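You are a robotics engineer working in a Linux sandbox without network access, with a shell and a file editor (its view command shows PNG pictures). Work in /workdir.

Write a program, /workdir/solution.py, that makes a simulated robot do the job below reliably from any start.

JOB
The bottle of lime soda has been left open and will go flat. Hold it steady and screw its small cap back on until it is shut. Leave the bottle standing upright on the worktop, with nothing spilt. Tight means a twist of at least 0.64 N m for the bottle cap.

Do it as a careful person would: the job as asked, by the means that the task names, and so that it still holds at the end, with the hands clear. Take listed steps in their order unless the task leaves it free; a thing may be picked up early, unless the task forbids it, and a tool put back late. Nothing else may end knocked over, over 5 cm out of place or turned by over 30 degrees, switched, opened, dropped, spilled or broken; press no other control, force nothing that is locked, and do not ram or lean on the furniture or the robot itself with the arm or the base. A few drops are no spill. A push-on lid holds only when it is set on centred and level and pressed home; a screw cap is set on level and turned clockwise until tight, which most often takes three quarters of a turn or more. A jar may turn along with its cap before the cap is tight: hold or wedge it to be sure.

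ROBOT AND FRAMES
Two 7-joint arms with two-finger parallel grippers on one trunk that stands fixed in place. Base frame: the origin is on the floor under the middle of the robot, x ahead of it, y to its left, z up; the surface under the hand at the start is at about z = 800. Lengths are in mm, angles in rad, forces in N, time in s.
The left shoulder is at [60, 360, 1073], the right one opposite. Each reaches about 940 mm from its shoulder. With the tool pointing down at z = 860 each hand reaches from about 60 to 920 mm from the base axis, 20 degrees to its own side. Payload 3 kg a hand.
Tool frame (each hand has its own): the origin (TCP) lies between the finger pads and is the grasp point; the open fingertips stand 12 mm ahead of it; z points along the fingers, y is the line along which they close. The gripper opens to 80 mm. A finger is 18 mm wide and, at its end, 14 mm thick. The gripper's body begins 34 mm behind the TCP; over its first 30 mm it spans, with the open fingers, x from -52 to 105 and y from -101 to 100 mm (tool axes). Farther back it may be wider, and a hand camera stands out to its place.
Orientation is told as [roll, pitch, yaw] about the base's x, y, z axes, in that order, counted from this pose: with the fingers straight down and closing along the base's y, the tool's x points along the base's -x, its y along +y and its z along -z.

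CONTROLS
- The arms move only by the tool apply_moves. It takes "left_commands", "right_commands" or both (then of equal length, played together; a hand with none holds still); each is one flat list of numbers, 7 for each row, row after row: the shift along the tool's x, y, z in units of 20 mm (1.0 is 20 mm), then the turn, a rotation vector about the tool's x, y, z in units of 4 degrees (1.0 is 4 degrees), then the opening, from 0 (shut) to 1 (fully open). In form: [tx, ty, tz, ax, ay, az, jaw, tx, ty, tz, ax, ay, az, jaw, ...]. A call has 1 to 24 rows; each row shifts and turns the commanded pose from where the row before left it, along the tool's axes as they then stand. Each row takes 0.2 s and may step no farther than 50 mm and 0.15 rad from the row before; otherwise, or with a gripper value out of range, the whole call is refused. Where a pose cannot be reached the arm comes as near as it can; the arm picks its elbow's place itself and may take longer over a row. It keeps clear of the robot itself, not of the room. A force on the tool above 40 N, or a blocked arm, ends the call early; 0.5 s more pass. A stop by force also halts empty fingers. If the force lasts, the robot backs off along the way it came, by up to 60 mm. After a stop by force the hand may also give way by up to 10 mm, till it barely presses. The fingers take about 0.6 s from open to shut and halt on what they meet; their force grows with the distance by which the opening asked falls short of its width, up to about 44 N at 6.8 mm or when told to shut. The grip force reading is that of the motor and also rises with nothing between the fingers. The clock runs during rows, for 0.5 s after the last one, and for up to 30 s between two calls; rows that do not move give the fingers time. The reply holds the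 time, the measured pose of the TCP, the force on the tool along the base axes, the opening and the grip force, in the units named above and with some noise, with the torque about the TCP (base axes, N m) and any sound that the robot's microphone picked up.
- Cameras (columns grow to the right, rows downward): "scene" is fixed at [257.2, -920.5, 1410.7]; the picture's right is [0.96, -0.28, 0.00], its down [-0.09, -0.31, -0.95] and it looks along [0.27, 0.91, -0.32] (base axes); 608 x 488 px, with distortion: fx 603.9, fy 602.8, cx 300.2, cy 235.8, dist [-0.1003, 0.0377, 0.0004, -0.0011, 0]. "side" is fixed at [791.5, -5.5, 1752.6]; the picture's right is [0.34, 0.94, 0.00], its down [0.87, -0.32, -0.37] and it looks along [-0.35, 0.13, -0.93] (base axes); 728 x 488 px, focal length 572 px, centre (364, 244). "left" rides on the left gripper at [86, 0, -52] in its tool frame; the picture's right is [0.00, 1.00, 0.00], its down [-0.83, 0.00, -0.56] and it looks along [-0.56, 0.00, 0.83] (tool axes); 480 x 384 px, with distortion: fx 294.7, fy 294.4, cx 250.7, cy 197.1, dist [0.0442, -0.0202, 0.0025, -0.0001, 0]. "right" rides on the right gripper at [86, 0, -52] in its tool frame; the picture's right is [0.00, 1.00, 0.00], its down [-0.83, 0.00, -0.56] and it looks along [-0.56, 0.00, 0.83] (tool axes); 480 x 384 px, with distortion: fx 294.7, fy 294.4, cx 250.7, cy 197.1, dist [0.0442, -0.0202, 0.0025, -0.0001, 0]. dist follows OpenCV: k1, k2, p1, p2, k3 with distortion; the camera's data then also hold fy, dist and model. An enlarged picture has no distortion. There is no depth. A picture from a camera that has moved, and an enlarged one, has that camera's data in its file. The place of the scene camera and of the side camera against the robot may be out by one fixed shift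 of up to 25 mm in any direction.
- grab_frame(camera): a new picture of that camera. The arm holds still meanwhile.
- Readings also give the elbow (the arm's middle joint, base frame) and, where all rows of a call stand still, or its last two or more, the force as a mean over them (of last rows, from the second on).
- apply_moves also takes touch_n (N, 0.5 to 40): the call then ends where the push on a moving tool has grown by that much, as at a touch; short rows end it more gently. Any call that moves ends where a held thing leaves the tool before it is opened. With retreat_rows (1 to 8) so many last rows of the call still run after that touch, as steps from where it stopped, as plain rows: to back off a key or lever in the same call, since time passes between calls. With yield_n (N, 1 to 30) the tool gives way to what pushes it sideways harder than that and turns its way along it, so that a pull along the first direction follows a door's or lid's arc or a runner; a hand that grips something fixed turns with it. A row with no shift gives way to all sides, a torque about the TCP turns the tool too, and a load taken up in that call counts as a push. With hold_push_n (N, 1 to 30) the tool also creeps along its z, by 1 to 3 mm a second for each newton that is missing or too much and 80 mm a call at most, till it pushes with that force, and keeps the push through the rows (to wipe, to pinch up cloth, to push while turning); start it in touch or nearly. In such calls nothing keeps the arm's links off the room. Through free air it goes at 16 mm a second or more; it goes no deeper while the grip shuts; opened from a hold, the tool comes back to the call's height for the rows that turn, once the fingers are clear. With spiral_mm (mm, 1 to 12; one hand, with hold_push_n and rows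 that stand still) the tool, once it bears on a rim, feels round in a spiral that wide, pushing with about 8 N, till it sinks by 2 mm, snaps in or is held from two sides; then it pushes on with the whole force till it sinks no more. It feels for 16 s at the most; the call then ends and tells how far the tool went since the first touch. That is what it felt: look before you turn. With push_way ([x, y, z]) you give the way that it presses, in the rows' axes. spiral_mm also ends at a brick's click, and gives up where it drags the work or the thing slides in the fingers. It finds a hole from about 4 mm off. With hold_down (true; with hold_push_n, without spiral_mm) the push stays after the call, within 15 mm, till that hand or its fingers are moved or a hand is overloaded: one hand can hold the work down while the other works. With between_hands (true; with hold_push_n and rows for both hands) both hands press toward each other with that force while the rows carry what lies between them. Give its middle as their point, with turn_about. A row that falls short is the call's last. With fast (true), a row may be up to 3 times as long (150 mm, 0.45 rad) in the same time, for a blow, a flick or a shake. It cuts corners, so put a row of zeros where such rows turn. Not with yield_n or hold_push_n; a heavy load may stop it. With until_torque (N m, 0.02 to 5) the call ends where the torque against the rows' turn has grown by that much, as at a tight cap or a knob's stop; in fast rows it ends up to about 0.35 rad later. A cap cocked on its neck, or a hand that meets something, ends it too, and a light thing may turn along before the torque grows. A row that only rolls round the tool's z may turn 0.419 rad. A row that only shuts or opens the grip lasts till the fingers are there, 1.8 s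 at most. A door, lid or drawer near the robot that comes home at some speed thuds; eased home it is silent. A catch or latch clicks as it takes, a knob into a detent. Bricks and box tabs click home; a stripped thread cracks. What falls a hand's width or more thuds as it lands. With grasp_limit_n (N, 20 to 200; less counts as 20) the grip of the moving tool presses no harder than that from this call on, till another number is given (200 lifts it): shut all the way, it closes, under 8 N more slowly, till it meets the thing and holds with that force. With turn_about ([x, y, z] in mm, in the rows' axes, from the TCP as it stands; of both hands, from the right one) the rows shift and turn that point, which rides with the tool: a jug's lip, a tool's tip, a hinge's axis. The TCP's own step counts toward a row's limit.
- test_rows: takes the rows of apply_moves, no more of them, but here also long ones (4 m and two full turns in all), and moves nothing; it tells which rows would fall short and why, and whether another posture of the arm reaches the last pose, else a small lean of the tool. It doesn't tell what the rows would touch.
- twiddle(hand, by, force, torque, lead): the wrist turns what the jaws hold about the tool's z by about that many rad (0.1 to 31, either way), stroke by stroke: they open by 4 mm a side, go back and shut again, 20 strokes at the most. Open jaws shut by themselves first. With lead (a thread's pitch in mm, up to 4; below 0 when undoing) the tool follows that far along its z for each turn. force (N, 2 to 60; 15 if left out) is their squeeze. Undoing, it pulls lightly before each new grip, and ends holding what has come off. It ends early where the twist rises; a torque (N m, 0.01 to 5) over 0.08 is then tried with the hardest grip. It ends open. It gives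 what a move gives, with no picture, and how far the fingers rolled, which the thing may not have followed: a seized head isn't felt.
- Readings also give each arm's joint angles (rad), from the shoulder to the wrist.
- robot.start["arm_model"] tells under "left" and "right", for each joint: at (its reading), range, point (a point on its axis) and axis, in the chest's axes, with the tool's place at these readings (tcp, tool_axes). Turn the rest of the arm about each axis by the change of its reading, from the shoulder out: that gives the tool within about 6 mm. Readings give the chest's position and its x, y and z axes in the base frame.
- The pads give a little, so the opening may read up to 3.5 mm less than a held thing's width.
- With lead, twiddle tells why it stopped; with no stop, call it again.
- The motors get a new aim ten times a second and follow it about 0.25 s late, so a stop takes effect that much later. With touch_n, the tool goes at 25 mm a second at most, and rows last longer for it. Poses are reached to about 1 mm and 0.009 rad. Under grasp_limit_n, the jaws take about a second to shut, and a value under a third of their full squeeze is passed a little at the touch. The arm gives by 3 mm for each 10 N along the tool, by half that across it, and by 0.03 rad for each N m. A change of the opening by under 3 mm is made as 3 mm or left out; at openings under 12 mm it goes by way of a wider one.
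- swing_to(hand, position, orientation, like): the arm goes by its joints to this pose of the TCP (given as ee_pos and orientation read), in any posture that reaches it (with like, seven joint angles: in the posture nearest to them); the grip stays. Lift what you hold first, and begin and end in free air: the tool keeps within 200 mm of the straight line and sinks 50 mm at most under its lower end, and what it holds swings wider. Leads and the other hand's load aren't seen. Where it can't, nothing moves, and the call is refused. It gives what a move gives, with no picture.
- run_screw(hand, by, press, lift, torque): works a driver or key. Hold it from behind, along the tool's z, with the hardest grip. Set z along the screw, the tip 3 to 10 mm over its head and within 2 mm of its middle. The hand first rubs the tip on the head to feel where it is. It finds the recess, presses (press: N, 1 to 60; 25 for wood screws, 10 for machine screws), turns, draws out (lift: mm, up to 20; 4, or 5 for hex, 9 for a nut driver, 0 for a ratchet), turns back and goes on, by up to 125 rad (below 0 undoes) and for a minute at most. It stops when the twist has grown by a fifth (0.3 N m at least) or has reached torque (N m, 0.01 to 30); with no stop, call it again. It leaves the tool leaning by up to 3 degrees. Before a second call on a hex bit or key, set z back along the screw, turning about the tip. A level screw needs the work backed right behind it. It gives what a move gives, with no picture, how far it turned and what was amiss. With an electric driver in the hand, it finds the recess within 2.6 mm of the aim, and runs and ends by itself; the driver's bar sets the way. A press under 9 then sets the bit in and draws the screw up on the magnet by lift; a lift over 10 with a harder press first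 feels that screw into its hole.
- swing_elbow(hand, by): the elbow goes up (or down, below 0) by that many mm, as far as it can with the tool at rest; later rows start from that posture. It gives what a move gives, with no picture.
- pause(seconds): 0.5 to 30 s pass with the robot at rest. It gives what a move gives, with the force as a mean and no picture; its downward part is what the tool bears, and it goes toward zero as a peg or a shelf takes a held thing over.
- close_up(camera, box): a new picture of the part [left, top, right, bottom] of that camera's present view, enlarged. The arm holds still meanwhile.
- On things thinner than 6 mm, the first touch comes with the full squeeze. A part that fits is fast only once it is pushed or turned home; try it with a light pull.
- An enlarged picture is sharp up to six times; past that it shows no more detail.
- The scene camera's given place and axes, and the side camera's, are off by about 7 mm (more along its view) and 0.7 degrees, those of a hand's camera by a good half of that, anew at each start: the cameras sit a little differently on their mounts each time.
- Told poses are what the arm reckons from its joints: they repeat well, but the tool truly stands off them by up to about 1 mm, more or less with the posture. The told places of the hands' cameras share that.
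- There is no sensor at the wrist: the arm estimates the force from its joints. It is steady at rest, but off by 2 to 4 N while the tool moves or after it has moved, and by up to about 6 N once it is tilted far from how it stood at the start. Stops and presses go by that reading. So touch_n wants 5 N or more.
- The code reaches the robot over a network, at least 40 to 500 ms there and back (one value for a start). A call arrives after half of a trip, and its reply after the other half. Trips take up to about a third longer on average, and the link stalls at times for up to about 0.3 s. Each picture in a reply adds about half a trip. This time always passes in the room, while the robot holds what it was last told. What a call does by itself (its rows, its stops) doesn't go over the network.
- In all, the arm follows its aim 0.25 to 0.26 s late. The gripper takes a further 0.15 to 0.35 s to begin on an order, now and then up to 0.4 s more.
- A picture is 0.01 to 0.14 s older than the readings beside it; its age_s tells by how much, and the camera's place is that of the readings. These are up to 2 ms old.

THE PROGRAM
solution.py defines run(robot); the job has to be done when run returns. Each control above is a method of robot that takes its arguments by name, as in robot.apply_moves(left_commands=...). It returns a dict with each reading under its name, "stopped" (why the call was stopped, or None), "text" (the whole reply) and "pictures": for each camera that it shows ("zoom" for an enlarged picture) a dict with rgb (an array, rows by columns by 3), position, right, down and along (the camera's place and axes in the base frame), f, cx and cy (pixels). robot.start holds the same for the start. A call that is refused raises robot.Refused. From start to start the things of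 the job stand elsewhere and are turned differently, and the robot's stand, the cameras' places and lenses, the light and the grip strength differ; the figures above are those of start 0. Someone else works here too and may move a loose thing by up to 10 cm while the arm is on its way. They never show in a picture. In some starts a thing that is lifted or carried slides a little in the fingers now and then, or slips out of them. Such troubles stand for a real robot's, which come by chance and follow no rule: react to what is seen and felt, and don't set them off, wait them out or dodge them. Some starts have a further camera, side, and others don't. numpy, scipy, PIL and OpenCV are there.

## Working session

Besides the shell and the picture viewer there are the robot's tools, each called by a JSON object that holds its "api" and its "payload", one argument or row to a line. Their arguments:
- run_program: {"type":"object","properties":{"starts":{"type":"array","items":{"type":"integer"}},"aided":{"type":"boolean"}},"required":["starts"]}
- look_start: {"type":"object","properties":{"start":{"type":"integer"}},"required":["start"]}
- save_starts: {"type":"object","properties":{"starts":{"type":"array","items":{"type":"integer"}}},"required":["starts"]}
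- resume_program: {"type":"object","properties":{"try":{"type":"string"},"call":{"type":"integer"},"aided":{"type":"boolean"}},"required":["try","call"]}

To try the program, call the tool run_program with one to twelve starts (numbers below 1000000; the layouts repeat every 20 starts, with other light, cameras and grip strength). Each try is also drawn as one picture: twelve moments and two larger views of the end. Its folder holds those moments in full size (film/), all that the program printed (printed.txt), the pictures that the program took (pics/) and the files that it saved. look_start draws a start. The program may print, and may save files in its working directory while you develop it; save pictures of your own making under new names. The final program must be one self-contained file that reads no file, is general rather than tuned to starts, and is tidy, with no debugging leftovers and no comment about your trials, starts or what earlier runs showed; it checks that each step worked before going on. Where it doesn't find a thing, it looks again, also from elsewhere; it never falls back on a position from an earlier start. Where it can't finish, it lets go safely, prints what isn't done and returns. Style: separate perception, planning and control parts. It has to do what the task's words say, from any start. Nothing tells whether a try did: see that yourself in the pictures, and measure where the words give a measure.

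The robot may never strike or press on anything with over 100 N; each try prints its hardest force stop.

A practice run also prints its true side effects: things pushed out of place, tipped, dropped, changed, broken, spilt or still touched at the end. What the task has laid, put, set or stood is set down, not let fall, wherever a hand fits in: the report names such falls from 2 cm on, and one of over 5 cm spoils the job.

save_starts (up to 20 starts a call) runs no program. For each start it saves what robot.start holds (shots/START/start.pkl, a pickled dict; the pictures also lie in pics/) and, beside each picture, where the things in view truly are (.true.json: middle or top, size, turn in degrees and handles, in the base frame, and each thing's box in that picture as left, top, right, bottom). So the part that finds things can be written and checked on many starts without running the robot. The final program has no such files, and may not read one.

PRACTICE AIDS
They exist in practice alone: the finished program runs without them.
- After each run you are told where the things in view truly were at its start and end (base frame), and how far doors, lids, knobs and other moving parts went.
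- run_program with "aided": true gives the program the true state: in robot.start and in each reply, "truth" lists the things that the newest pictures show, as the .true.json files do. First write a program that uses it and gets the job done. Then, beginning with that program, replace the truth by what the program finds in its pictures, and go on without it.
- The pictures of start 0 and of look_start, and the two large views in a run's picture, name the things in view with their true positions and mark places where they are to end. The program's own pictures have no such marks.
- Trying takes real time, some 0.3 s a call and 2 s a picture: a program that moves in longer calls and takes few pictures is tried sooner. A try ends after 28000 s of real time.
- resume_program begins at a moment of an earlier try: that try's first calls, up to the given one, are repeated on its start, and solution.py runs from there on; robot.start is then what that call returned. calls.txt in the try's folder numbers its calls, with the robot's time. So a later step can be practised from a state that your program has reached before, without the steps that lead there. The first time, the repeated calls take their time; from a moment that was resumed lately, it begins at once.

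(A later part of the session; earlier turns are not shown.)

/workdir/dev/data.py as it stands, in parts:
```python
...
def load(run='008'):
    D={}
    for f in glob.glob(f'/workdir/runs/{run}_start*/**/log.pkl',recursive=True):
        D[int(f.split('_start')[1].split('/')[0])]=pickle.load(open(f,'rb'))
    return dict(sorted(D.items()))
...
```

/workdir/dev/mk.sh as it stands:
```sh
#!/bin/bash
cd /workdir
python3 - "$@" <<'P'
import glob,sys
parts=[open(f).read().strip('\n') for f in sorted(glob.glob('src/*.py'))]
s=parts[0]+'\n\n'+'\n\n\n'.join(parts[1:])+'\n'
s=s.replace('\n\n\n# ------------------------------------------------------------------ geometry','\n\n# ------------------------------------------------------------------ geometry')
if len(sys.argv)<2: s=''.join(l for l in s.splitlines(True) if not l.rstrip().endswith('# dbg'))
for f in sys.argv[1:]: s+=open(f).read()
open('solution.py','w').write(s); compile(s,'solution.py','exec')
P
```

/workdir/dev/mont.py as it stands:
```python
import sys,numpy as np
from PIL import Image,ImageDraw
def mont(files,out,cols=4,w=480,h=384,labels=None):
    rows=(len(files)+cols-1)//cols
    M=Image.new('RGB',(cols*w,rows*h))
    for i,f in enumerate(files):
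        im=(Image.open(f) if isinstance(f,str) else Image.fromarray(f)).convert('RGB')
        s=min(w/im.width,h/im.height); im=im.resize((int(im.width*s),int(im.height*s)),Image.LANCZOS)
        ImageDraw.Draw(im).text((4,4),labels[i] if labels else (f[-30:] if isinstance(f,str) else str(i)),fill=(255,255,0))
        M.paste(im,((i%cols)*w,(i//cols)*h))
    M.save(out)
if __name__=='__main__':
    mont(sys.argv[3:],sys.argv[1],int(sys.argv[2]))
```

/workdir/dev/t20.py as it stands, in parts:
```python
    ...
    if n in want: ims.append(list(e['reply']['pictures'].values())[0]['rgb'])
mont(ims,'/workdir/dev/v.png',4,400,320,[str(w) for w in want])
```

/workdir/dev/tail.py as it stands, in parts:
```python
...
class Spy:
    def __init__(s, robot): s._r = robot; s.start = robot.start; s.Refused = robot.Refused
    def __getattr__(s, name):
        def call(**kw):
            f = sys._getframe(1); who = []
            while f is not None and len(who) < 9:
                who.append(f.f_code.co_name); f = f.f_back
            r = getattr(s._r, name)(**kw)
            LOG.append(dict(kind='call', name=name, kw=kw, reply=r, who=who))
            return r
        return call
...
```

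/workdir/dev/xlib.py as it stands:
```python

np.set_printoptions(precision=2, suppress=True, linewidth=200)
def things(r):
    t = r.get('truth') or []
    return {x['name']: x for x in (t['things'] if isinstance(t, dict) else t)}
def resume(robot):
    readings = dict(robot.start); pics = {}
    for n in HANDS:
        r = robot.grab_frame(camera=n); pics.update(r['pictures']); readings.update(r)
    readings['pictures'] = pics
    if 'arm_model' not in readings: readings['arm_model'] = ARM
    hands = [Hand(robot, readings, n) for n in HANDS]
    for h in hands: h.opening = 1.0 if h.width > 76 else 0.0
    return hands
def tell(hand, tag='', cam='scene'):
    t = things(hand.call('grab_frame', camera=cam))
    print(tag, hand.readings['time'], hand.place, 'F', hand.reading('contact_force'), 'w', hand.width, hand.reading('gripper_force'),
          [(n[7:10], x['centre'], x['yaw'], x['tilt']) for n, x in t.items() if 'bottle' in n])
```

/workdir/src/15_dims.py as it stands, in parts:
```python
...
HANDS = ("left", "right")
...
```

```bash
cd /workdir; cat src/70_job.py
```

```text
# ------------------------------------------------------------------ the job: looking

LOOKOUTS = ((560.0, 230.0, 0.0), (470.0, 330.0, -0.6), (600.0, 200.0, 0.6), (400.0, 200.0, 0.0), (680.0, 260.0, -0.3))
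PARKING = (420.0, 440.0)
TILES = ((0, 0, 260, 208), (220, 0, 480, 208), (0, 176, 260, 384), (220, 176, 480, 384))
MOVED = 25.0            # a thing found farther than this from its place calls for a new plan


def on_worktop(place):
    """A measured place, put on the worktop unless it is farther from it than measuring errs."""
    return at_height(place, WORKTOP) if abs(place[2] - WORKTOP) < 3.0 else place


def measure_bottle(hand, guess, reach):
    view = hand.close_up(cylinder_points(guess + 75.0 * UP, BOTTLE_RADIUS + reach, 70.0))
    return fit_upright(view, label_outline, guess, 3.0, reach)


def view_neck(hand, bottle):
    return hand.close_up(cylinder_points(bottle + RING_LOW * UP, CAP_RADIUS + 10.0, 32.0))


def find_bottle(views):
    """The bottle's foot and whether the cap is on its neck, from the whole views and closer looks; or None."""
    guesses = {hand: spot_bottle(view) for hand, view in views.items()}
    fits = {hand: measure_bottle(hand, guess, 20.0) for hand, guess in guesses.items() if guess is not None}
    for hand in sorted(fits, key=lambda hand: -fits[hand].support):
        if fits[hand].support > 0.4:
            foot = at_height(fits[hand].values, WORKTOP)
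            view = view_neck(hand, foot)
            bare, capped = fit_neck(view, foot, whole=True), fit_capped_neck(view, foot)
            print("neck %.2f %.2f %.2f" % (fits[hand].support, bare.support, capped.support))  # dbg
            if max(bare.support, capped.support) > 0.6:
                return foot, capped.support > bare.support
    return None


def find_cap(views, bottle):
    """The loose cap, from the hands' whole views and closer looks; None if it doesn't show how it lies."""
    looks = [(hand, hand.close_up(guesses[0].points(14.0)), guesses) for hand, view in views.items()
             for guesses in spot_caps(view, finger_mask(view) | bottle_mask(view, bottle))[:3]]
    fits = [(hand, view, fit_loose_cap(view, guesses[0], 12.0)) for hand, view, guesses in looks]
    if all(fit.support < 0.88 for _, _, fit in fits):
        fits += [(hand, view, fit_loose_cap(view, guess, 12.0)) for hand, view, guesses in looks for guess in guesses[1:]]
    for hand, view, fit in sorted(fits, key=lambda entry: -entry[2].support):
        cap = fit.values
        if fit.support > 0.7 and abs(cap.crown @ unit(view.position - cap.middle)) > 0.2:
            print("cap %.2f" % fit.support, end=" ")  # dbg
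            filled = hand.close_up(cap.points(), zoom=16.0)       # so that the exposure suits the cap
            return with_ends_told(filled, cap)
    return None


def survey(hands):
    """Looks over the worktop, from more places if need be, until it has found the bottle and the cap."""
    tiles, found = [], None
    for lookout in LOOKOUTS:
        for hand in sorted(hands, key=lambda hand: hand.arm.side * hand.place[1]):
            hand.wait_at(*lookout)
        views = {hand: hand.whole_view() for hand in hands}
        tiles += [hand.part_view(box) for hand in hands for box in TILES]
        found = find_bottle(views) or found
        if found:
            bottle, capped = found
            cap = None if capped else find_cap(views, bottle)
            if capped or cap is not None:
                return Scene(bottle, cap, WorktopMap(tiles, bottle, cap))
    raise Impasse("the cap is nowhere to be seen" if found else "no upright bottle is to be seen")


# ------------------------------------------------------------------ the job: the bottle

BOTTLE_GRIP, FIRMEST_BOTTLE_GRIP = 24.0, 32.0       # a harder squeeze cracks the thin wall
BOTTLE_LIFT = 10.0


def look_at_bottle(hand, scene):
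    fit = measure_bottle(hand, scene.bottle, 15.0)
    if fit.support < 0.5 or apart(fit.values, scene.bottle) > MOVED:
        raise Setback("the bottle doesn't stand where it did")
    scene.bottle = on_worktop(fit.values)


def approach_bottle(hand, grasp, height, scene):
    """Brings the open fingers round the bottle from the side, looking as it goes."""
    hand.swing(grasp.entry)
    for back in (SIDE_STANDOFF, 105.0, 55.0):
        hand.move(*side_pose(scene.bottle, height, grasp.heading, back))
        look_at_bottle(hand, scene)
    hand.move(*side_pose(scene.bottle, height, grasp.heading, 55.0), within=1.5)
    hand.move(*side_pose(scene.bottle, height, grasp.heading), stride=12.0, within=1.0)


def grip_bottle(hand, height, heading, scene, force=BOTTLE_GRIP):
    """Grips the bottle that stands between the open fingers, from that heading."""
    hand.move(*side_pose(scene.bottle, height, heading), stride=12.0, within=1.0)
    hand.grip(0.0, force)
    if abs(hand.width - 2 * BOTTLE_RADIUS + 6.0) > 6.0:
        raise Setback("the bottle is not between the fingers")


def release_bottle(hand):
    """Opens the fingers. If one of them hangs on, the hand must stay: it would drag the bottle along."""
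    for _ in range(4):
        hand.grip(1.0)
        if hand.width > 78.8:
            return
    raise Impasse("a finger doesn't come free of the bottle")


def hold_bottle(hand, grasp, force, scene):
    """Grips the bottle across two facets, where it is narrowest and doesn't turn in the fingers.

    Trial grips from three headings tell where they lie. The hand then turns back to its heading with the bottle.
    """
    approach_bottle(hand, grasp, HOLD_HEIGHT, scene)
    phases, widths = np.radians([0.0, -120.0, 120.0]), []
    for phase in phases:
        grip_bottle(hand, HOLD_HEIGHT, grasp.heading + phase / BOTTLE_FACETS, scene)
        widths.append(hand.width)
        release_bottle(hand)
    narrowest = np.angle(-np.exp(1j * phases) @ widths) / BOTTLE_FACETS
    grip_bottle(hand, HOLD_HEIGHT, grasp.heading + narrowest + 0.03, scene, force)
    hand.move(*side_pose(scene.bottle, HOLD_HEIGHT, grasp.heading), stride=10.0, within=1.0)
    print("facets", widths, "%.0f" % np.degrees(narrowest), hand.width)  # dbg


class Load:
    """The bottle in a hand that carries it, watched through that hand's camera."""

    def __init__(self, hand, scene):
        self.hand = hand
        fit = fit_upright(self.view(), lambda eye: ring_outline(eye, True), scene.bottle, 3.0, 8.0)
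        if fit.support < 0.5:
            raise Setback("the gripped bottle's neck doesn't show")
        points = np.array([at_height(fit.values, hand.place[2]), fit.values + RING_TOP * UP])
        self.first = self.now = HeldBottle(*(points - hand.place) @ hand.axes)

    def view(self):
        return self.hand.close_up(cylinder_points(self.hand.place + 25.0 * UP, 30.0, 45.0))

    def has_slid(self):
        """Looks at the bottle; one that doesn't show counts as slid."""
        fit = fit_held_bottle(self.view(), self.now)
        if fit.support > 0.5:
            self.now = HeldBottle(self.first.pivot, fit.values)
        moved = self.now.ring - self.first.ring  # dbg
        if fit.support < 0.7 or np.linalg.norm(moved) > 1.5: print("load", moved, "%.2f" % fit.support)  # dbg
        return fit.support <= 0.5 or np.linalg.norm(self.now.ring - self.first.ring) > 3.0

    def pose(self):
        """The middle of the bottle's foot, and its axis."""
        axis = self.hand.axes @ self.now.axis
        below = CARRY_HEIGHT + self.first.length - self.now.length
        return self.hand.place + BOTTLE_AHEAD * self.hand.axes[:, 2] - below * axis, axis


def stand_bottle(hand, load, scene):
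    """Sets the carried bottle upright if it has swung, lowers it onto the worktop and opens the fingers."""
    for _ in range(3):
        foot, axis = load.pose()
        if np.linalg.norm(np.cross(axis, UP)) < 0.035:
            break
        spin = levelling(axis)
        hand.move(at_height(foot, scene.bottle[2] + 5.0) + spin @ (hand.place - foot), spin @ hand.axes, stride=6.0)
        load.has_slid()
    foot = load.pose()[0]
    hand.lower_onto(hand.place[2] - max(foot[2] - scene.bottle[2], 0.0))
    scene.bottle = at_height(foot, scene.bottle[2])
    release_bottle(hand)


def carry_bottle(hand, carry, scene):
    """Carries the bottle just above the worktop, leg by leg. If it slides, it is stood down and gripped anew."""
    approach_bottle(hand, carry.grasp, CARRY_HEIGHT, scene)
    stations, heading = list(carry.stations), carry.grasp.heading
    for _ in range(6):
        grip_bottle(hand, CARRY_HEIGHT, heading, scene)
        load = Load(hand, scene)
        try:
            hand.move(hand.place + BOTTLE_LIFT * UP, stride=3.0, within=1.5)
            while not load.has_slid() and stations:
                place, heading = stations.pop(0)
                hand.move(*side_pose(at_height(place, scene.bottle[2]), CARRY_HEIGHT + BOTTLE_LIFT, heading), stride=8.0)
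        finally:
            stand_bottle(hand, load, scene)
        if not stations:
            leave_bottle(hand, scene)
            return
    raise Setback("the bottle keeps sliding in the fingers")


def back_off(hand, scene):
    """Lets go of the standing bottle and draws the hand straight back from it."""
    release_bottle(hand)
    forward = unit(at_height(hand.axes[:, 2], 0.0))
    back = np.clip(90.0 - (scene.bottle - hand.place) @ forward, 0.0, 110.0)
    hand.move(hand.place - back * forward, stride=20.0)


def leave_bottle(hand, scene):
    """Backs off from the bottle, sees that it stands upright by itself, and raises the hand."""
    back_off(hand, scene)
    look_at_bottle(hand, scene)
    hand.rise()


# ------------------------------------------------------------------ the job: the cap

CAP_LIFT = 12.0
LOOSE_GRIP = 0.6        # the opening at which the fingers roll freely round the cap
AIMED_TWIST, SURE_TWIST = TIGHT + 0.22, TIGHT + 0.14    # with a margin for the rough torque reading


def holds_cap(hand):
    return hand.opening == 0.0 and CAP_HEIGHT - 4.0 < hand.width < 2 * CAP_RADIUS + 2.0


def check_cap_held(hand):
    if not holds_cap(hand):
        raise Setback("the cap is not between the fingers")


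def approach_cap(hand, grasp, scene):
    """Comes down over the cap, looking as it goes."""
    hand.swing(grasp.entry)
    hand.move(*top_pose(scene.cap, grasp.heading, grasp.lean, 250.0), within=10.0)
    for back in (120.0, 40.0):
        hand.move(*top_pose(scene.cap, grasp.heading, grasp.lean, back))
        fit = fit_loose_cap(hand.close_up(scene.cap.points(12.0)), scene.cap, 15.0)
        if fit.support < 0.6 or apart(fit.values.place, scene.cap.place) > MOVED:
            raise Setback("the cap doesn't lie where it did")
        scene.cap = fit.values


def grip_cap(hand, heading, lean, scene):
    """Lowers the open fingers round the cap, to just over the worktop, and grips it."""
    hand.move(*top_pose(scene.cap, heading, lean, 8.0), stride=10.0, within=1.0)
    if hand.feel(*top_pose(scene.cap, heading, lean)):
        hand.move(hand.place + 1.5 * UP, within=1.0)
    hand.grip(0.0)
    check_cap_held(hand)


def pick_cap(hand, grasp, scene):
    approach_cap(hand, grasp, scene)
    grip_cap(hand, grasp.heading, grasp.lean, scene)


def tip_cap(hand, tipping, scene):
    """Takes the cap with the hand leaning one way and sets it down again with the hand leaning the other way."""
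    heading = tipping.grasp.heading
    approach_cap(hand, tipping.grasp, scene)
    above = hand.place
    try:
        hand.move(above, from_above(heading, tipping.first), stride=25.0)
        grip_cap(hand, heading, tipping.first, scene)
        hand.move(hand.place + CAP_LIFT * UP, stride=6.0)
        hand.move(hand.place, from_above(heading, tipping.last), stride=25.0)
        hand.lower_onto(scene.cap.place[2] + CAP_BELOW + 4.0)
        hand.grip(1.0)
    finally:
        hand.move(above)
        hand.move(above, from_above(heading), stride=25.0)


def put_cap_down(hand, scene):
    """Sets the held cap down on a bare place within easy reach, keeping it low if the way there is clear."""
    place = plan_cap_place(hand.arm, hand.place, scene)
    if low_way_is_clear(hand.place, hand.axes, place, scene):
        hand.move(hand.place + CAP_LIFT * UP, stride=6.0)
    else:
        hand.draw_back()
    hand.move(at_height(place, hand.place[2]), stride=25.0, within=10.0)
    hand.move(place + (CAP_BELOW + CAP_LIFT) * UP)
    hand.lower_onto(place[2] + CAP_BELOW)
    hand.grip(1.0)


def hover_over_neck(hand, scene):
    """Goes over the neck with the camera looking away from the shoulder; a wound-up wrist unwinds first."""
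    hand.draw_back()
    if min(hand.roll_room(1), hand.roll_room(-1)) < 1.2:
        hand.roll((hand.roll_room(1) - hand.roll_room(-1)) / 2, 0.2)
    hand.move(scene.bottle + NECK_HOVER * UP, from_above(bearing(scene.bottle - hand.arm.shoulder)), stride=25.0)


def look_at_neck(hand, scene):
    """Measures the held cap and the neck under it in one picture, so that the camera's errors cancel."""
    check_cap_held(hand)
    view = hand.close_up(np.concatenate([cylinder_points(scene.bottle + RING_LOW * UP, RING_OUTER + 4.0, 4.0),
                                         cylinder_points(hand.place, CAP_RADIUS + 4.0, 5.0)]))
    cap, ring = fit_held_cap(view), fit_neck(view, scene.bottle)
    if min(cap.support, ring.support) < 0.45:
        raise Setback("the cap or the neck doesn't show where it should")
    scene.bottle = ring.values
    return HeldCap(*cap.values)


def seat_cap(hand, scene):
    """Sets the held cap level on the neck and starts its thread; gives the middle of its open edge."""
    heading = bearing(scene.bottle - hand.arm.shoulder)
    hover_over_neck(hand, scene)
    held = look_at_neck(hand, scene)
    hand.move(*held.pose_at(scene.bottle + (BOTTLE_HEIGHT + 9.0) * UP, heading), stride=10.0)
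    for attempt in range(3):
        held = look_at_neck(hand, scene)
        hand.move(*held.pose_at(scene.bottle + (BOTTLE_HEIGHT + 3.0) * UP, heading), stride=10.0, within=0.6)
        hand.feel(*held.pose_at(scene.bottle + (CAP_SEATED - 4.0) * UP, heading), stride=2.0)
        edge = held.edge(hand.place, hand.axes)
        print("seat", edge - scene.bottle, np.array(list(vars(held).values())))  # dbg
        if edge[2] < scene.bottle[2] + (BOTTLE_HEIGHT + CAP_SEATED) / 2:
            scene.cap = None
            hand.roll(1.2, 0.1, edge, hold_push_n=5.0)
            return at_height(scene.bottle, edge[2])
        scene.bottle[2] = edge[2] - BOTTLE_HEIGHT
        hand.move(hand.place + 7.0 * UP, stride=4.0)
    raise Setback("the cap doesn't slip over the neck")


def grip_on_neck(hand, edge, sense):
    """Winds the wrist up for a clockwise (1) or a backward (-1) stroke and grips the cap; gives the idle torque."""
    hand.grip(LOOSE_GRIP)
    hand.move(edge + (CAP_BELOW + 3.0) * UP, from_above(hand.heading), stride=15.0, within=1.5)
    hand.roll(sense * (0.15 - hand.roll_room(-sense)), 0.4)
    hand.move(edge + CAP_BELOW * UP, from_above(hand.heading), within=0.8)
    idle = []
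    for _ in range(4):
        hand.roll(sense * 0.04, 0.04)
        idle.append(hand.twist)
    hand.grip(0.0)
    check_cap_held(hand)
    return np.mean(idle)


def unscrew_cap(hand, edge, scene):
    """Turns a cap that sits loose or askew on the neck backward until a light pull lifts it off."""
    for _ in range(4):
        grip_on_neck(hand, edge, -1)
        hand.roll(0.3 - hand.roll_room(-1), 0.1, lead=THREAD_LEAD)
        edge = at_height(edge, hand.place[2] - CAP_BELOW)
        if not hand.feel(hand.place + 18.0 * UP, force=8.0):
            scene.cap = LooseCap(scene.bottle, UP)
            return
    raise Setback("the cap doesn't come off the neck")


def tighten(hand, idle, bottle_turns):
    """Turns on in small steps until the twist is high or has proved a passing one; gives the most that was borne.

    The cap may slide for a while before the fingers bite again, so a falling twist doesn't end it.
    """
    twists, most = [0.0, 0.0], 0.0
    while most < AIMED_TWIST and len(twists) < (10 if most < 0.22 else 50):
        if hand.roll_room(1) < 0.1 or bottle_turns():
            break
        hand.roll(0.04, 0.04)
        twists.append(hand.twist - idle)
        most = max(most, np.mean(twists[-3:]))
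    print("twists", *("%d" % (100 * t) for t in twists[2:]), "idle %.2f" % idle)  # dbg
    return most


def screw_cap(hand, holder, edge):
    """Turns the cap clockwise, stroke by stroke, until it is tight; gives the greatest twist that it bore.

    It stops short if the bottle begins to turn along, which prises the holding fingers apart.
    """
    most, rounds, widest = 0.0, 0, holder.width + 1.0
    for _ in range(8):
        idle = grip_on_neck(hand, edge, 1)
        if hand.roll(hand.roll_room(1) - 0.8, 0.1, lead=THREAD_LEAD, until_torque=0.35):
            most = max(most, tighten(hand, idle, lambda: holder.width > widest))
            rounds += most > 0.4
            if most > AIMED_TWIST or rounds == 3 or holder.width > widest:
                break
        edge = at_height(edge, hand.place[2] - CAP_BELOW)
    return most


def lift_off(hand, scene):
    """Opens the fingers and lifts them off the cap on the neck, without dragging it along."""
    hand.grip(LOOSE_GRIP)
    for _ in range(3):
        if not hand.feel(at_height(hand.place, scene.bottle[2] + NECK_HOVER - 20.0), stride=5.0, force=8.0):
            hand.draw_back()
            return
    raise Setback("the fingers don't come free of the cap")


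def look_at_capped_neck(hand, scene):
    """Goes over the neck, and gives the middle of the open edge of the cap on it."""
    hover_over_neck(hand, scene)
    fit = fit_capped_neck(view_neck(hand, scene.bottle), scene.bottle)
    print("capped", fit.values, round(fit.support, 2))  # dbg
    if fit.support < 0.5:
        raise Setback("the cap doesn't show on the neck")
    return fit.values + scene.bottle[2] * UP


def is_screwed_down(edge, scene):
    return edge[2] < scene.bottle[2] + (CAP_SHUT + CAP_SEATED) / 2


def set_cap_on(hand, grasp, scene):
    """Gets the cap properly onto the neck, wherever it is now; gives the middle of its open edge."""
    if scene.cap is not None:
        pick_cap(hand, grasp, scene)
    else:
        hand.swing(grasp.entry)
        edge = look_at_capped_neck(hand, scene)
        if is_screwed_down(edge, scene):
            return edge
        unscrew_cap(hand, edge, scene)
    return seat_cap(hand, scene)


# ------------------------------------------------------------------ the job: its course

ROUNDS = 20


class Job:
    def __init__(self, robot):
        readings = dict(robot.start)
        self.hands = [Hand(robot, readings, name) for name in HANDS]
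        self.arms = [hand.arm for hand in self.hands]
        self.scene = None
        self.bottle_grip = BOTTLE_GRIP
        self.tight = False

    def clear_for(self, grasp):
        """The hand that is to make the grasp, after the other one has gone out of its way."""
        hand, other = sorted(self.hands, key=lambda hand: hand.arm is not grasp.arm)
        other.wait_at(*PARKING)
        return hand, other

    def move_bottle(self, carry):
        carry_bottle(self.clear_for(carry.grasp)[0], carry, self.scene)

    def prepare_cap(self):
        """Takes a cap that lies wrong way up or too far off one step nearer to being ready."""
        scene = self.scene
        tipping = None if scene.cap.is_upright else cheapest(plan_tipping(arm, scene) for arm in self.arms)
        fetch = None if tipping else plan_fetch(self.arms, scene)
        carry = None if tipping or fetch else plan_better_place(self.arms, None, scene)
        print("prepare", scene.cap, tipping and (tipping.grasp.arm.side, round(tipping.grasp.heading, 2), tipping.first, tipping.last), fetch and (fetch.arm.side, fetch.lean), bool(carry))  # dbg
        if tipping:
            tip_cap(self.clear_for(tipping.grasp)[0], tipping, scene)
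        elif fetch:
            hand = self.clear_for(fetch)[0]
            pick_cap(hand, fetch, scene)
            put_cap_down(hand, scene)
        elif carry:
            self.move_bottle(carry)
        else:
            raise Impasse("no hand can get at the cap")

    def make_room(self):
        """Brings the bottle to where both hands can work if it isn't there; gives the plan for the capping."""
        plan = plan_in_place(self.arms, self.scene)
        carry = plan_better_place(self.arms, plan, self.scene)
        print("plan", self.scene.bottle[:2], self.scene.cap and self.scene.cap.place[:2], plan and (round(plan.cost), int(plan.hold.arm.side)), carry and (round(carry.cost), int(carry.grasp.arm.side), carry.stations[-1][0][:2]))  # dbg
        if carry:
            self.move_bottle(carry)
            plan = plan_in_place(self.arms, self.scene)
        if plan is None:
            raise Setback("the hands can't both get at the bottle and the cap")
        return plan

    def cap_bottle(self):
        plan, scene = self.make_room(), self.scene
        holder, turner = self.clear_for(plan.hold)
        hold_bottle(holder, plan.hold, self.bottle_grip, scene)
        twist = screw_cap(turner, holder, set_cap_on(turner, plan.pick, scene))
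        lift_off(turner, scene)
        print("twist %.2f" % twist, holder.width)  # dbg
        if not is_screwed_down(look_at_capped_neck(turner, scene), scene):
            raise Setback("the cap has not gone down its thread")
        if twist < SURE_TWIST:
            self.bottle_grip = min(self.bottle_grip + 4.0, FIRMEST_BOTTLE_GRIP)
            raise Setback("the cap is not surely tight")
        self.tight = True
        turner.grip(1.0)
        turner.wait_at(*PARKING)
        leave_bottle(holder, scene)

    def stand_back(self):
        """Sets down what the hands hold and draws them clear, the upper one first."""
        scene = self.scene
        for hand in sorted(self.hands, key=lambda hand: hand.is_level):
            if scene is None or hand.is_high:
                continue
            if hand.is_level:
                back_off(hand, scene)
                hand.rise()
                continue
            if scene.cap is not None and holds_cap(hand):
                put_cap_down(hand, scene)
            elif scene.cap is None and hand.place[2] < scene.bottle[2] + NECK_HOVER - 20.0:
                lift_off(hand, scene)
            hand.grip(1.0)
            hand.wait_at(*PARKING)

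    def advance(self):
        """Looks at how things stand and does what comes next; tells whether the job is done."""
        self.stand_back()
        self.scene = survey(self.hands)
        self.tight = self.tight and self.scene.cap is None
        if not cap_is_ready(self.arms, self.scene):
            self.prepare_cap()
        elif not self.tight:
            self.cap_bottle()
        return self.tight

    def give_up(self):
        try:
            self.stand_back()
        except (Setback, Impasse) as trouble:
            print(f"Not done: the hands are not clear, for {trouble}.")
        if self.tight:
            print("Not done: the cap is tight, but the bottle was not seen standing by itself.")
        else:
            print("Not done: the cap is not screwed on tight.")


def run(robot):
    job = Job(robot)
    for _ in range(ROUNDS):
        try:
            if job.advance():
                print("Done: the cap is tight and the bottle stands upright.")
                return
        except Setback as setback:
            print(f"Setback: {setback}.")
        except Impasse as impasse:
            print(f"Impasse: {impasse}.")
            break
    job.give_up()
```

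```bash
cd /workdir; cat dev/data.py | head -60; ls runs | tail -5; ls runs/026_start3 | head; sed -n 125,140p runs/026_start3/calls.txt; sed -n 258,268p runs/026_start3/calls.txt
```

```text
import pickle,glob,sys,numpy as np
sys.path.insert(0,'/workdir/dev')
from mont import mont
def load(run='008'):
    D={}
    for f in glob.glob(f'/workdir/runs/{run}_start*/**/log.pkl',recursive=True):
        D[int(f.split('_start')[1].split('/')[0])]=pickle.load(open(f,'rb'))
    return dict(sorted(D.items()))
import cv2
def src(*names):
    ns={}
    import types
    m=types.ModuleType('sol'); sys.modules['sol']=m
    exec(''.join(open(f).read() for f in sorted(glob.glob('/workdir/src/*.py'))),m.__dict__); return m
def draw(view,outline,scale=1):
    im=view.rgb.astype(np.uint8).copy(); px,n=outline.seen_in(view)
    for p,q in zip(px,n):
        if abs(p).max()<2000:
            cv2.line(im,tuple(np.round(p*16).astype(int)),tuple(np.round((p+4*q)*16).astype(int)),(0,255,0),1,cv2.LINE_AA,4); cv2.circle(im,tuple(np.round(p*16).astype(int)),16,(255,0,0),-1,cv2.LINE_AA,4)
    return im
np.set_printoptions(precision=2,suppress=True,linewidth=200)
026_start10
026_start13
026_start3
026_start9
027_start0
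calls.txt
film
film.png
log.pkl
pics
printed.txt
solution.py
125 143.2 s apply_moves
126 145.2 s apply_moves
127 146.8 s apply_moves
128 149.7 s swing_to
129 150.9 s apply_moves
130 151.7 s apply_moves
131 153.3 s apply_moves
132 156.3 s apply_moves
133 157.9 s apply_moves
134 161.5 s swing_to
135 163.1 s swing_to
136 164.2 s pause
137 164.3 s grab_frame
138 165.7 s pause
139 165.8 s grab_frame
140 166.2 s close_up
258 301.0 s apply_moves
259 301.9 s apply_moves
260 303.5 s apply_moves
261 305.7 s apply_moves
262 308.1 s apply_moves
263 311.7 s swing_to
264 314.1 s swing_to
265 315.2 s pause
266 315.3 s grab_frame
267 316.8 s pause
268 316.9 s grab_frame
```

```bash
cd /workdir; python3 - <<'P'
s=open('dev/tail.py').read()
s=s.replace("""    def __init__(s, robot): s._r = robot; s.start = robot.start; s.Refused = robot.Refused
""","""    def __init__(s, robot):
        s._r = robot; s.start = robot.start; s.Refused = robot.Refused
        if not all(n in (s.start.get('pictures') or {}) for n in HANDS):
            readings = dict(robot.start); pics = {}
            for n in HANDS:
                r = robot.grab_frame(camera=n); pics.update(r['pictures']); readings.update(r)
            readings['pictures'] = pics
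            s.start = readings
""")
open('dev/tail.py','w').write(s)
P
grep -n "ARM" dev/xlib.py dev/x1*.py | head; dev/mk.sh dev/tail.py
```

```text
dev/xlib.py:11:    if 'arm_model' not in readings: readings['arm_model'] = ARM
```

{"api": "resume_program", "payload": {
  "try": "026_start3",
  "call": 264,
  "aided": true
}}

```text
start 3: the program ran to its end; ended at 1347 s after 891 calls; force stops 0; side effects: none; picture: runs/028_start3/film.png
truly, at the start (base frame, mm): bottle of lime soda middle [611.0, -67.0, 907.0], turned -18.0 degrees
truly, at the end (base frame, mm): bottle of lime soda middle [631.0, -121.0, 907.0], turned -33.0 degrees; bottle cap middle [631.0, -121.0, 1010.0], turned -119.0 degrees
truly, parts that move: top drawer slides from 0 (shut) to 360 (open) mm: 0 at the start, 0 to 0 on the way, 0 at the end; kettle switch turns from 0 (shut) to 14 (open) degrees: 0 at the start, 0 to 0 on the way, 0 at the end; kitchen scale tare button slides from 0 (shut) to 2 (open) mm: -0 at the start, -0 to -0 on the way, -0 at the end; middle drawer slides from 0 (shut) to 360 (open) mm: 0 at the start, 0 to 0 on the way, 0 at the end; right crockery cupboard door turns from 0 (shut) to 100 (open) degrees: 0 at the start, 0 to 0 on the way, 0 at the end
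.78
load [-2.58  0.26 -1.13] 0.76
load [-2.59  0.25 -1.14] 0.75
load [-2.56  0.28 -1.18] 0.74
load [-2.57  0.24 -1.13] 0.71
neck 0.90 1.00 0.55
cap 1.00 hollow 0.61 cos 0.86
prepare LooseCap(place=array([577.49,  22.71, 800.  ]), crown=array([-0., -0., -1.])) None (np.float64(1.0), 0.0) False
neck 0.86 1.00 0.55
cap 0.97 hollow 0.55 cos 0.92
prepare LooseCap(place=array([649.31, 138.32, 800.  ]), crown=array([-0., -0., -1.])) (np.float64(1.0), np.float64(-1.41), -0.82, 0.58) None False
neck 0.90 1.00 0.60
cap 0.95 hollow 4.01 cos 0.25
prepare LooseCap(place=array([646.97, 135.57, 800.  ]), crown=array([-0.18,  0.98,  0.  ])) (np.float64(1.0), np.float64(-1.39), 0.58, -0.82) None False
neck 0.90 1.00 0.57
cap 0.98 hollow 0.55 cos 0.92
prepare LooseCap(place=array([648.33, 134.54, 800.  ]), crown=array([-0., -0., -1.])) (np.float64(1.0), np.float64(-1.41), -0.82, 0.58) None False
neck 0.90 1.00 0.61
cap 1.00 hollow 1.01 cos 0.26
prepare LooseCap(place=array([642.75, 126.19, 800.  ]), crown=array([-0.16,  0.99,  0.  ])) (np.float64(1.0), np.float64(-1.41), 0.58, -0.82) None False
neck 0.91 1.00 0.62
cap 0.97 hollow 0.54 cos 0.92
prepare LooseCap(place=array([642.83, 126.04, 800.  ]), crown=array([-0., -0., -1.])) (np.float64(1.0), np.float64(-1.43), -0.82, 0.58) None False
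neck 0.93 1.00 0.57
cap 1.00 hollow 1.38 cos 0.26
prepare LooseCap(place=array([653.26, 123.58, 800.  ]), crown=array([-0.13,  0.99,  0.  ])) (np.float64(1.0), np.float64(-1.44), 0.58, -0.82) None False
neck 0.88 1.00 0.55
cap 0.98 hollow 0.54 cos 0.91
prepare LooseCap(place=array([654.32, 121.31, 800.  ]), crown=array([-0., -0., -1.])) (np.float64(1.0), np.float64(-1.43), -0.82, 0.58) None False
neck 0.89 1.00 0.57
cap 1.00 hollow 0.99 cos 0.54
prepare LooseCap(place=array([654.45, 117.2 , 800.  ]), crown=array([ 0.12, -0.99,  0.  ])) (np.float64(1.0), np.float64(-1.45), -0.45, 0.58) None False
neck 0.89 1.00 0.56
cap 1.00 hollow 0.97 cos 0.91
plan [ 625.78 -122.09] [657.42 127.61] (22, -1) None
facets [58.8, 58.0, 57.2] 13 56.8
Setback: the left hand was stopped in row 6 (left hand): the held thing left the tool; the commanded pose is now the measured one.
neck 0.86 1.00 0.56
cap 1.00 hollow 0.98 cos 0.86
plan [ 626.31 -122.08] [622.95   3.76] (50, -1) None
facets [58.4, 56.8, 58.4] -10 56.8
seat [ -0.09  -0.29 206.26] [-0.46  0.14 15.74 -0.01]
twists 27 63 63 47 79 87 93 idle 0.13
twist 0.87 56.8
capped [ 631.5  -121.44  200.3 ] 0.88
Done: the cap is tight and the bottle stands upright.
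```

```bash
cd /workdir; cat runs/028_start3/printed.txt | cut -c1-220
```

```text
neck 0.90 1.00 0.54
cap 0.97 hollow 0.72 cos 0.64
prepare LooseCap(place=array([ 674.41, -126.19,  800.  ]), crown=array([ 0.73, -0.68, -0.  ])) None (np.float64(-1.0), 0.0) False
Setback: the right hand was stopped in row 4 (right hand): the held thing left the tool; the commanded pose is now the measured one.
neck 0.90 1.00 0.59
cap 1.00 hollow 0.60 cos 0.86
prepare LooseCap(place=array([578.54,  23.01, 800.  ]), crown=array([-0., -0., -1.])) None None True
load [-2.54  0.28 -1.19] 0.74
load [-2.57  0.29 -1.14] 0.80
load [-2.56  0.28 -1.17] 0.71
load [-2.54  0.3  -1.22] 0.76
load [-2.5   0.3  -1.24] 0.71
load [-2.61  0.24 -1.11] 0.78
load [-2.58  0.26 -1.13] 0.76
load [-2.59  0.25 -1.14] 0.75
load [-2.56  0.28 -1.18] 0.74
load [-2.57  0.24 -1.13] 0.71
neck 0.90 1.00 0.55
cap 1.00 hollow 0.61 cos 0.86
prepare LooseCap(place=array([577.49,  22.71, 800.  ]), crown=array([-0., -0., -1.])) None (np.float64(1.0), 0.0) False
neck 0.86 1.00 0.55
cap 0.97 hollow 0.55 cos 0.92
prepare LooseCap(place=array([649.31, 138.32, 800.  ]), crown=array([-0., -0., -1.])) (np.float64(1.0), np.float64(-1.41), -0.82, 0.58) None False
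neck 0.90 1.00 0.60
cap 0.95 hollow 4.01 cos 0.25
prepare LooseCap(place=array([646.97, 135.57, 800.  ]), crown=array([-0.18,  0.98,  0.  ])) (np.float64(1.0), np.float64(-1.39), 0.58, -0.82) None False
neck 0.90 1.00 0.57
cap 0.98 hollow 0.55 cos 0.92
prepare LooseCap(place=array([648.33, 134.54, 800.  ]), crown=array([-0., -0., -1.])) (np.float64(1.0), np.float64(-1.41), -0.82, 0.58) None False
neck 0.90 1.00 0.61
cap 1.00 hollow 1.01 cos 0.26
prepare LooseCap(place=array([642.75, 126.19, 800.  ]), crown=array([-0.16,  0.99,  0.  ])) (np.float64(1.0), np.float64(-1.41), 0.58, -0.82) None False
neck 0.91 1.00 0.62
cap 0.97 hollow 0.54 cos 0.92
prepare LooseCap(place=array([642.83, 126.04, 800.  ]), crown=array([-0., -0., -1.])) (np.float64(1.0), np.float64(-1.43), -0.82, 0.58) None False
neck 0.93 1.00 0.57
cap 1.00 hollow 1.38 cos 0.26
prepare LooseCap(place=array([653.26, 123.58, 800.  ]), crown=array([-0.13,  0.99,  0.  ])) (np.float64(1.0), np.float64(-1.44), 0.58, -0.82) None False
neck 0.88 1.00 0.55
cap 0.98 hollow 0.54 cos 0.91
prepare LooseCap(place=array([654.32, 121.31, 800.  ]), crown=array([-0., -0., -1.])) (np.float64(1.0), np.float64(-1.43), -0.82, 0.58) None False
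neck 0.89 1.00 0.57
cap 1.00 hollow 0.99 cos 0.54
prepare LooseCap(place=array([654.45, 117.2 , 800.  ]), crown=array([ 0.12, -0.99,  0.  ])) (np.float64(1.0), np.float64(-1.45), -0.45, 0.58) None False
neck 0.89 1.00 0.56
cap 1.00 hollow 0.97 cos 0.91
plan [ 625.78 -122.09] [657.42 127.61] (22, -1) None
facets [58.8, 58.0, 57.2] 13 56.8
Setback: the left hand was stopped in row 6 (left hand): the held thing left the tool; the commanded pose is now the measured one.
neck 0.86 1.00 0.56
cap 1.00 hollow 0.98 cos 0.86
plan [ 626.31 -122.08] [622.95   3.76] (50, -1) None
facets [58.4, 56.8, 58.4] -10 56.8
seat [ -0.09  -0.29 206.26] [-0.46  0.14 15.74 -0.01]
twists 27 63 63 47 79 87 93 idle 0.13
twist 0.87 56.8
capped [ 631.5  -121.44  200.3 ] 0.88
Done: the cap is tight and the bottle stands upright.
```

View /workdir/runs/028_start3/film.png

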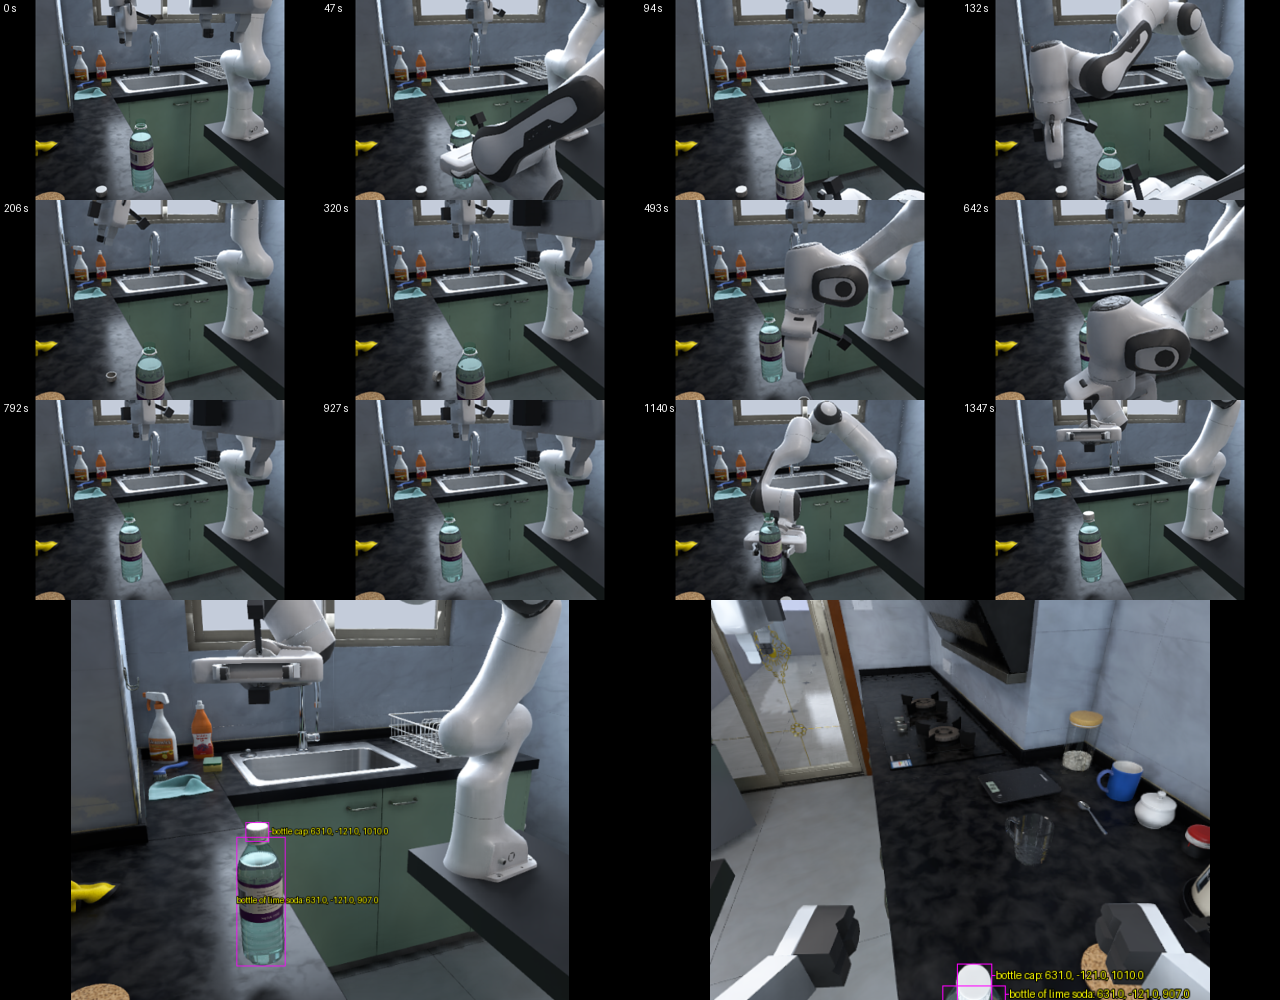

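```bash
cd /workdir; cat > dev/t21.py <<'P'
import sys,pickle,glob; sys.path.insert(0,'/workdir/dev')
from data import *
L=pickle.load(open(glob.glob(sys.argv[1]+'/log.pkl')[0],'rb'))['log']
ims=[]
prev=None
for i,e in enumerate(L):
    if e['kind']=='call' and e['name']=='close_up' and sys.argv[2] in e['who']:
        b=e['kw']['box']
        if b[2]-b[0]<float(sys.argv[3]):
            im=np.asarray(e['reply']['pictures']['zoom']['rgb']).copy()
            cv2.putText(im,'%d t%.0f'%(i,e['reply']['time']),(5,20),0,0.7,(255,255,0),2)
            ims.append(cv2.resize(im,(240,192)))
n=6; ims+= [ims[0]*0]*(-len(ims)%n)
cv2.imwrite('dev/v.png',np.vstack([np.hstack(ims[i:i+n]) for i in range(0,len(ims),n)])[...,::-1])
P
python3 dev/t21.py runs/028_start3 find_cap 70
```

```text
Traceback (most recent call last):
  File "/workdir/dev/t21.py", line 11, in <module>
    cv2.putText(im,'%d t%.0f'%(i,e['reply']['time']),(5,20),0,0.7,(255,255,0),2)
                                 ~~~~~~~~~~^^^^^^^^
KeyError: 'time'
```

View /workdir/dev/v.png

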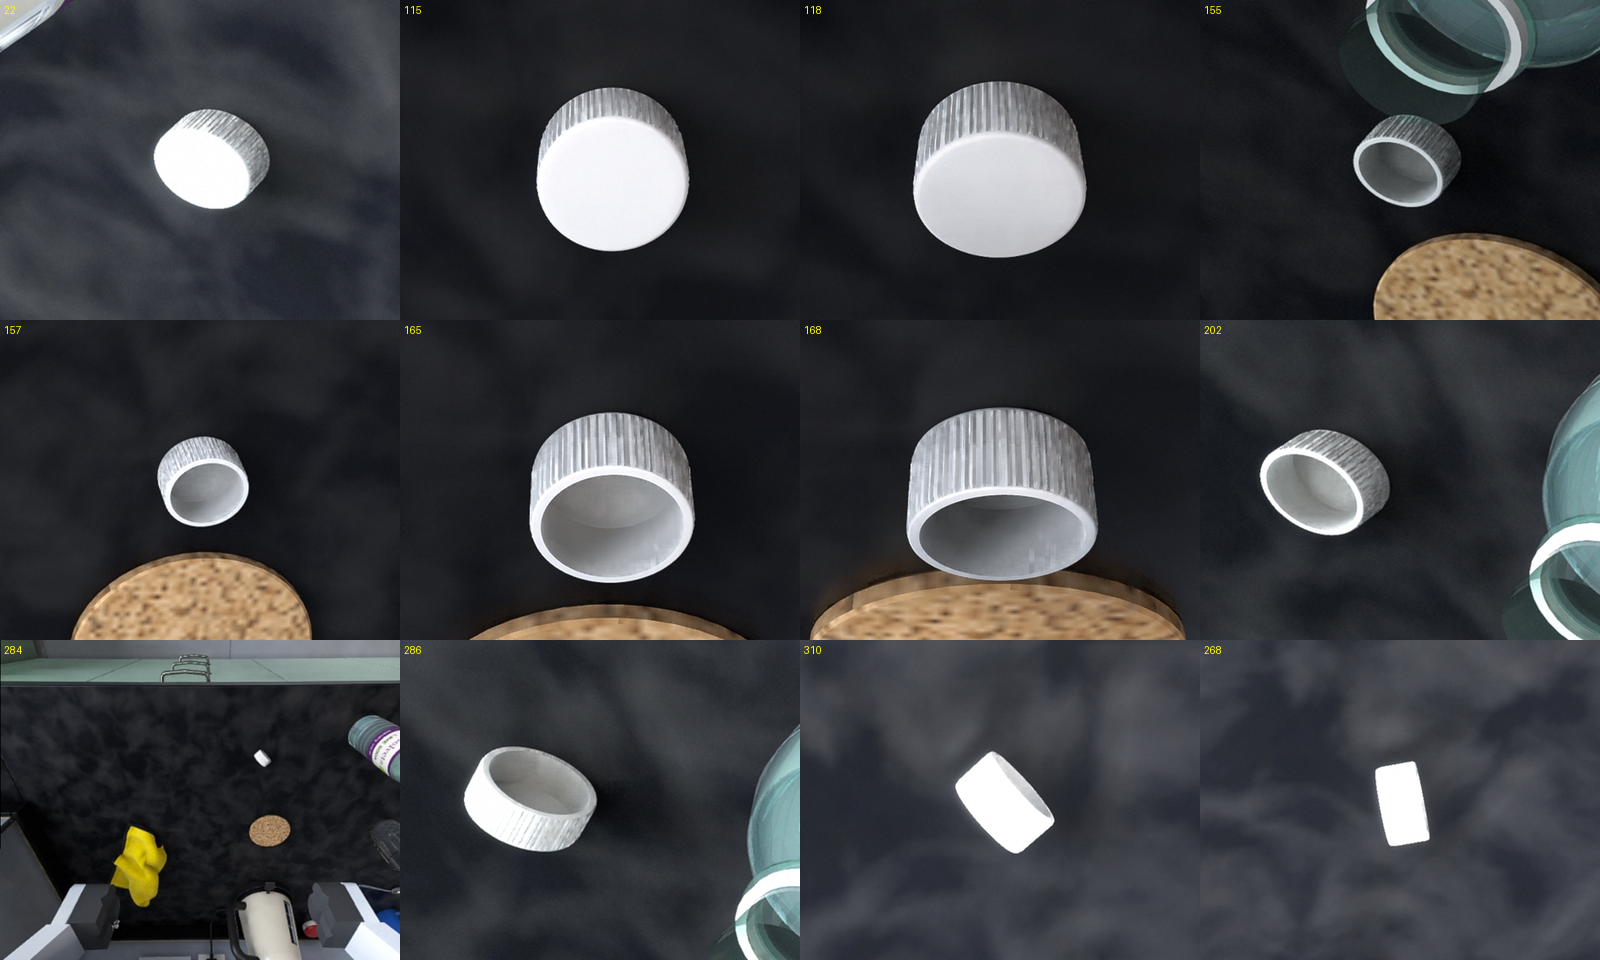

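```bash
cd /workdir; sed -i "s/'%d t%.0f'%(i,e\['reply'\]\['time'\])/'%d'%i/" dev/t21.py; python3 dev/t21.py runs/028_start3 find_cap 50
```

```text
(no output)
```

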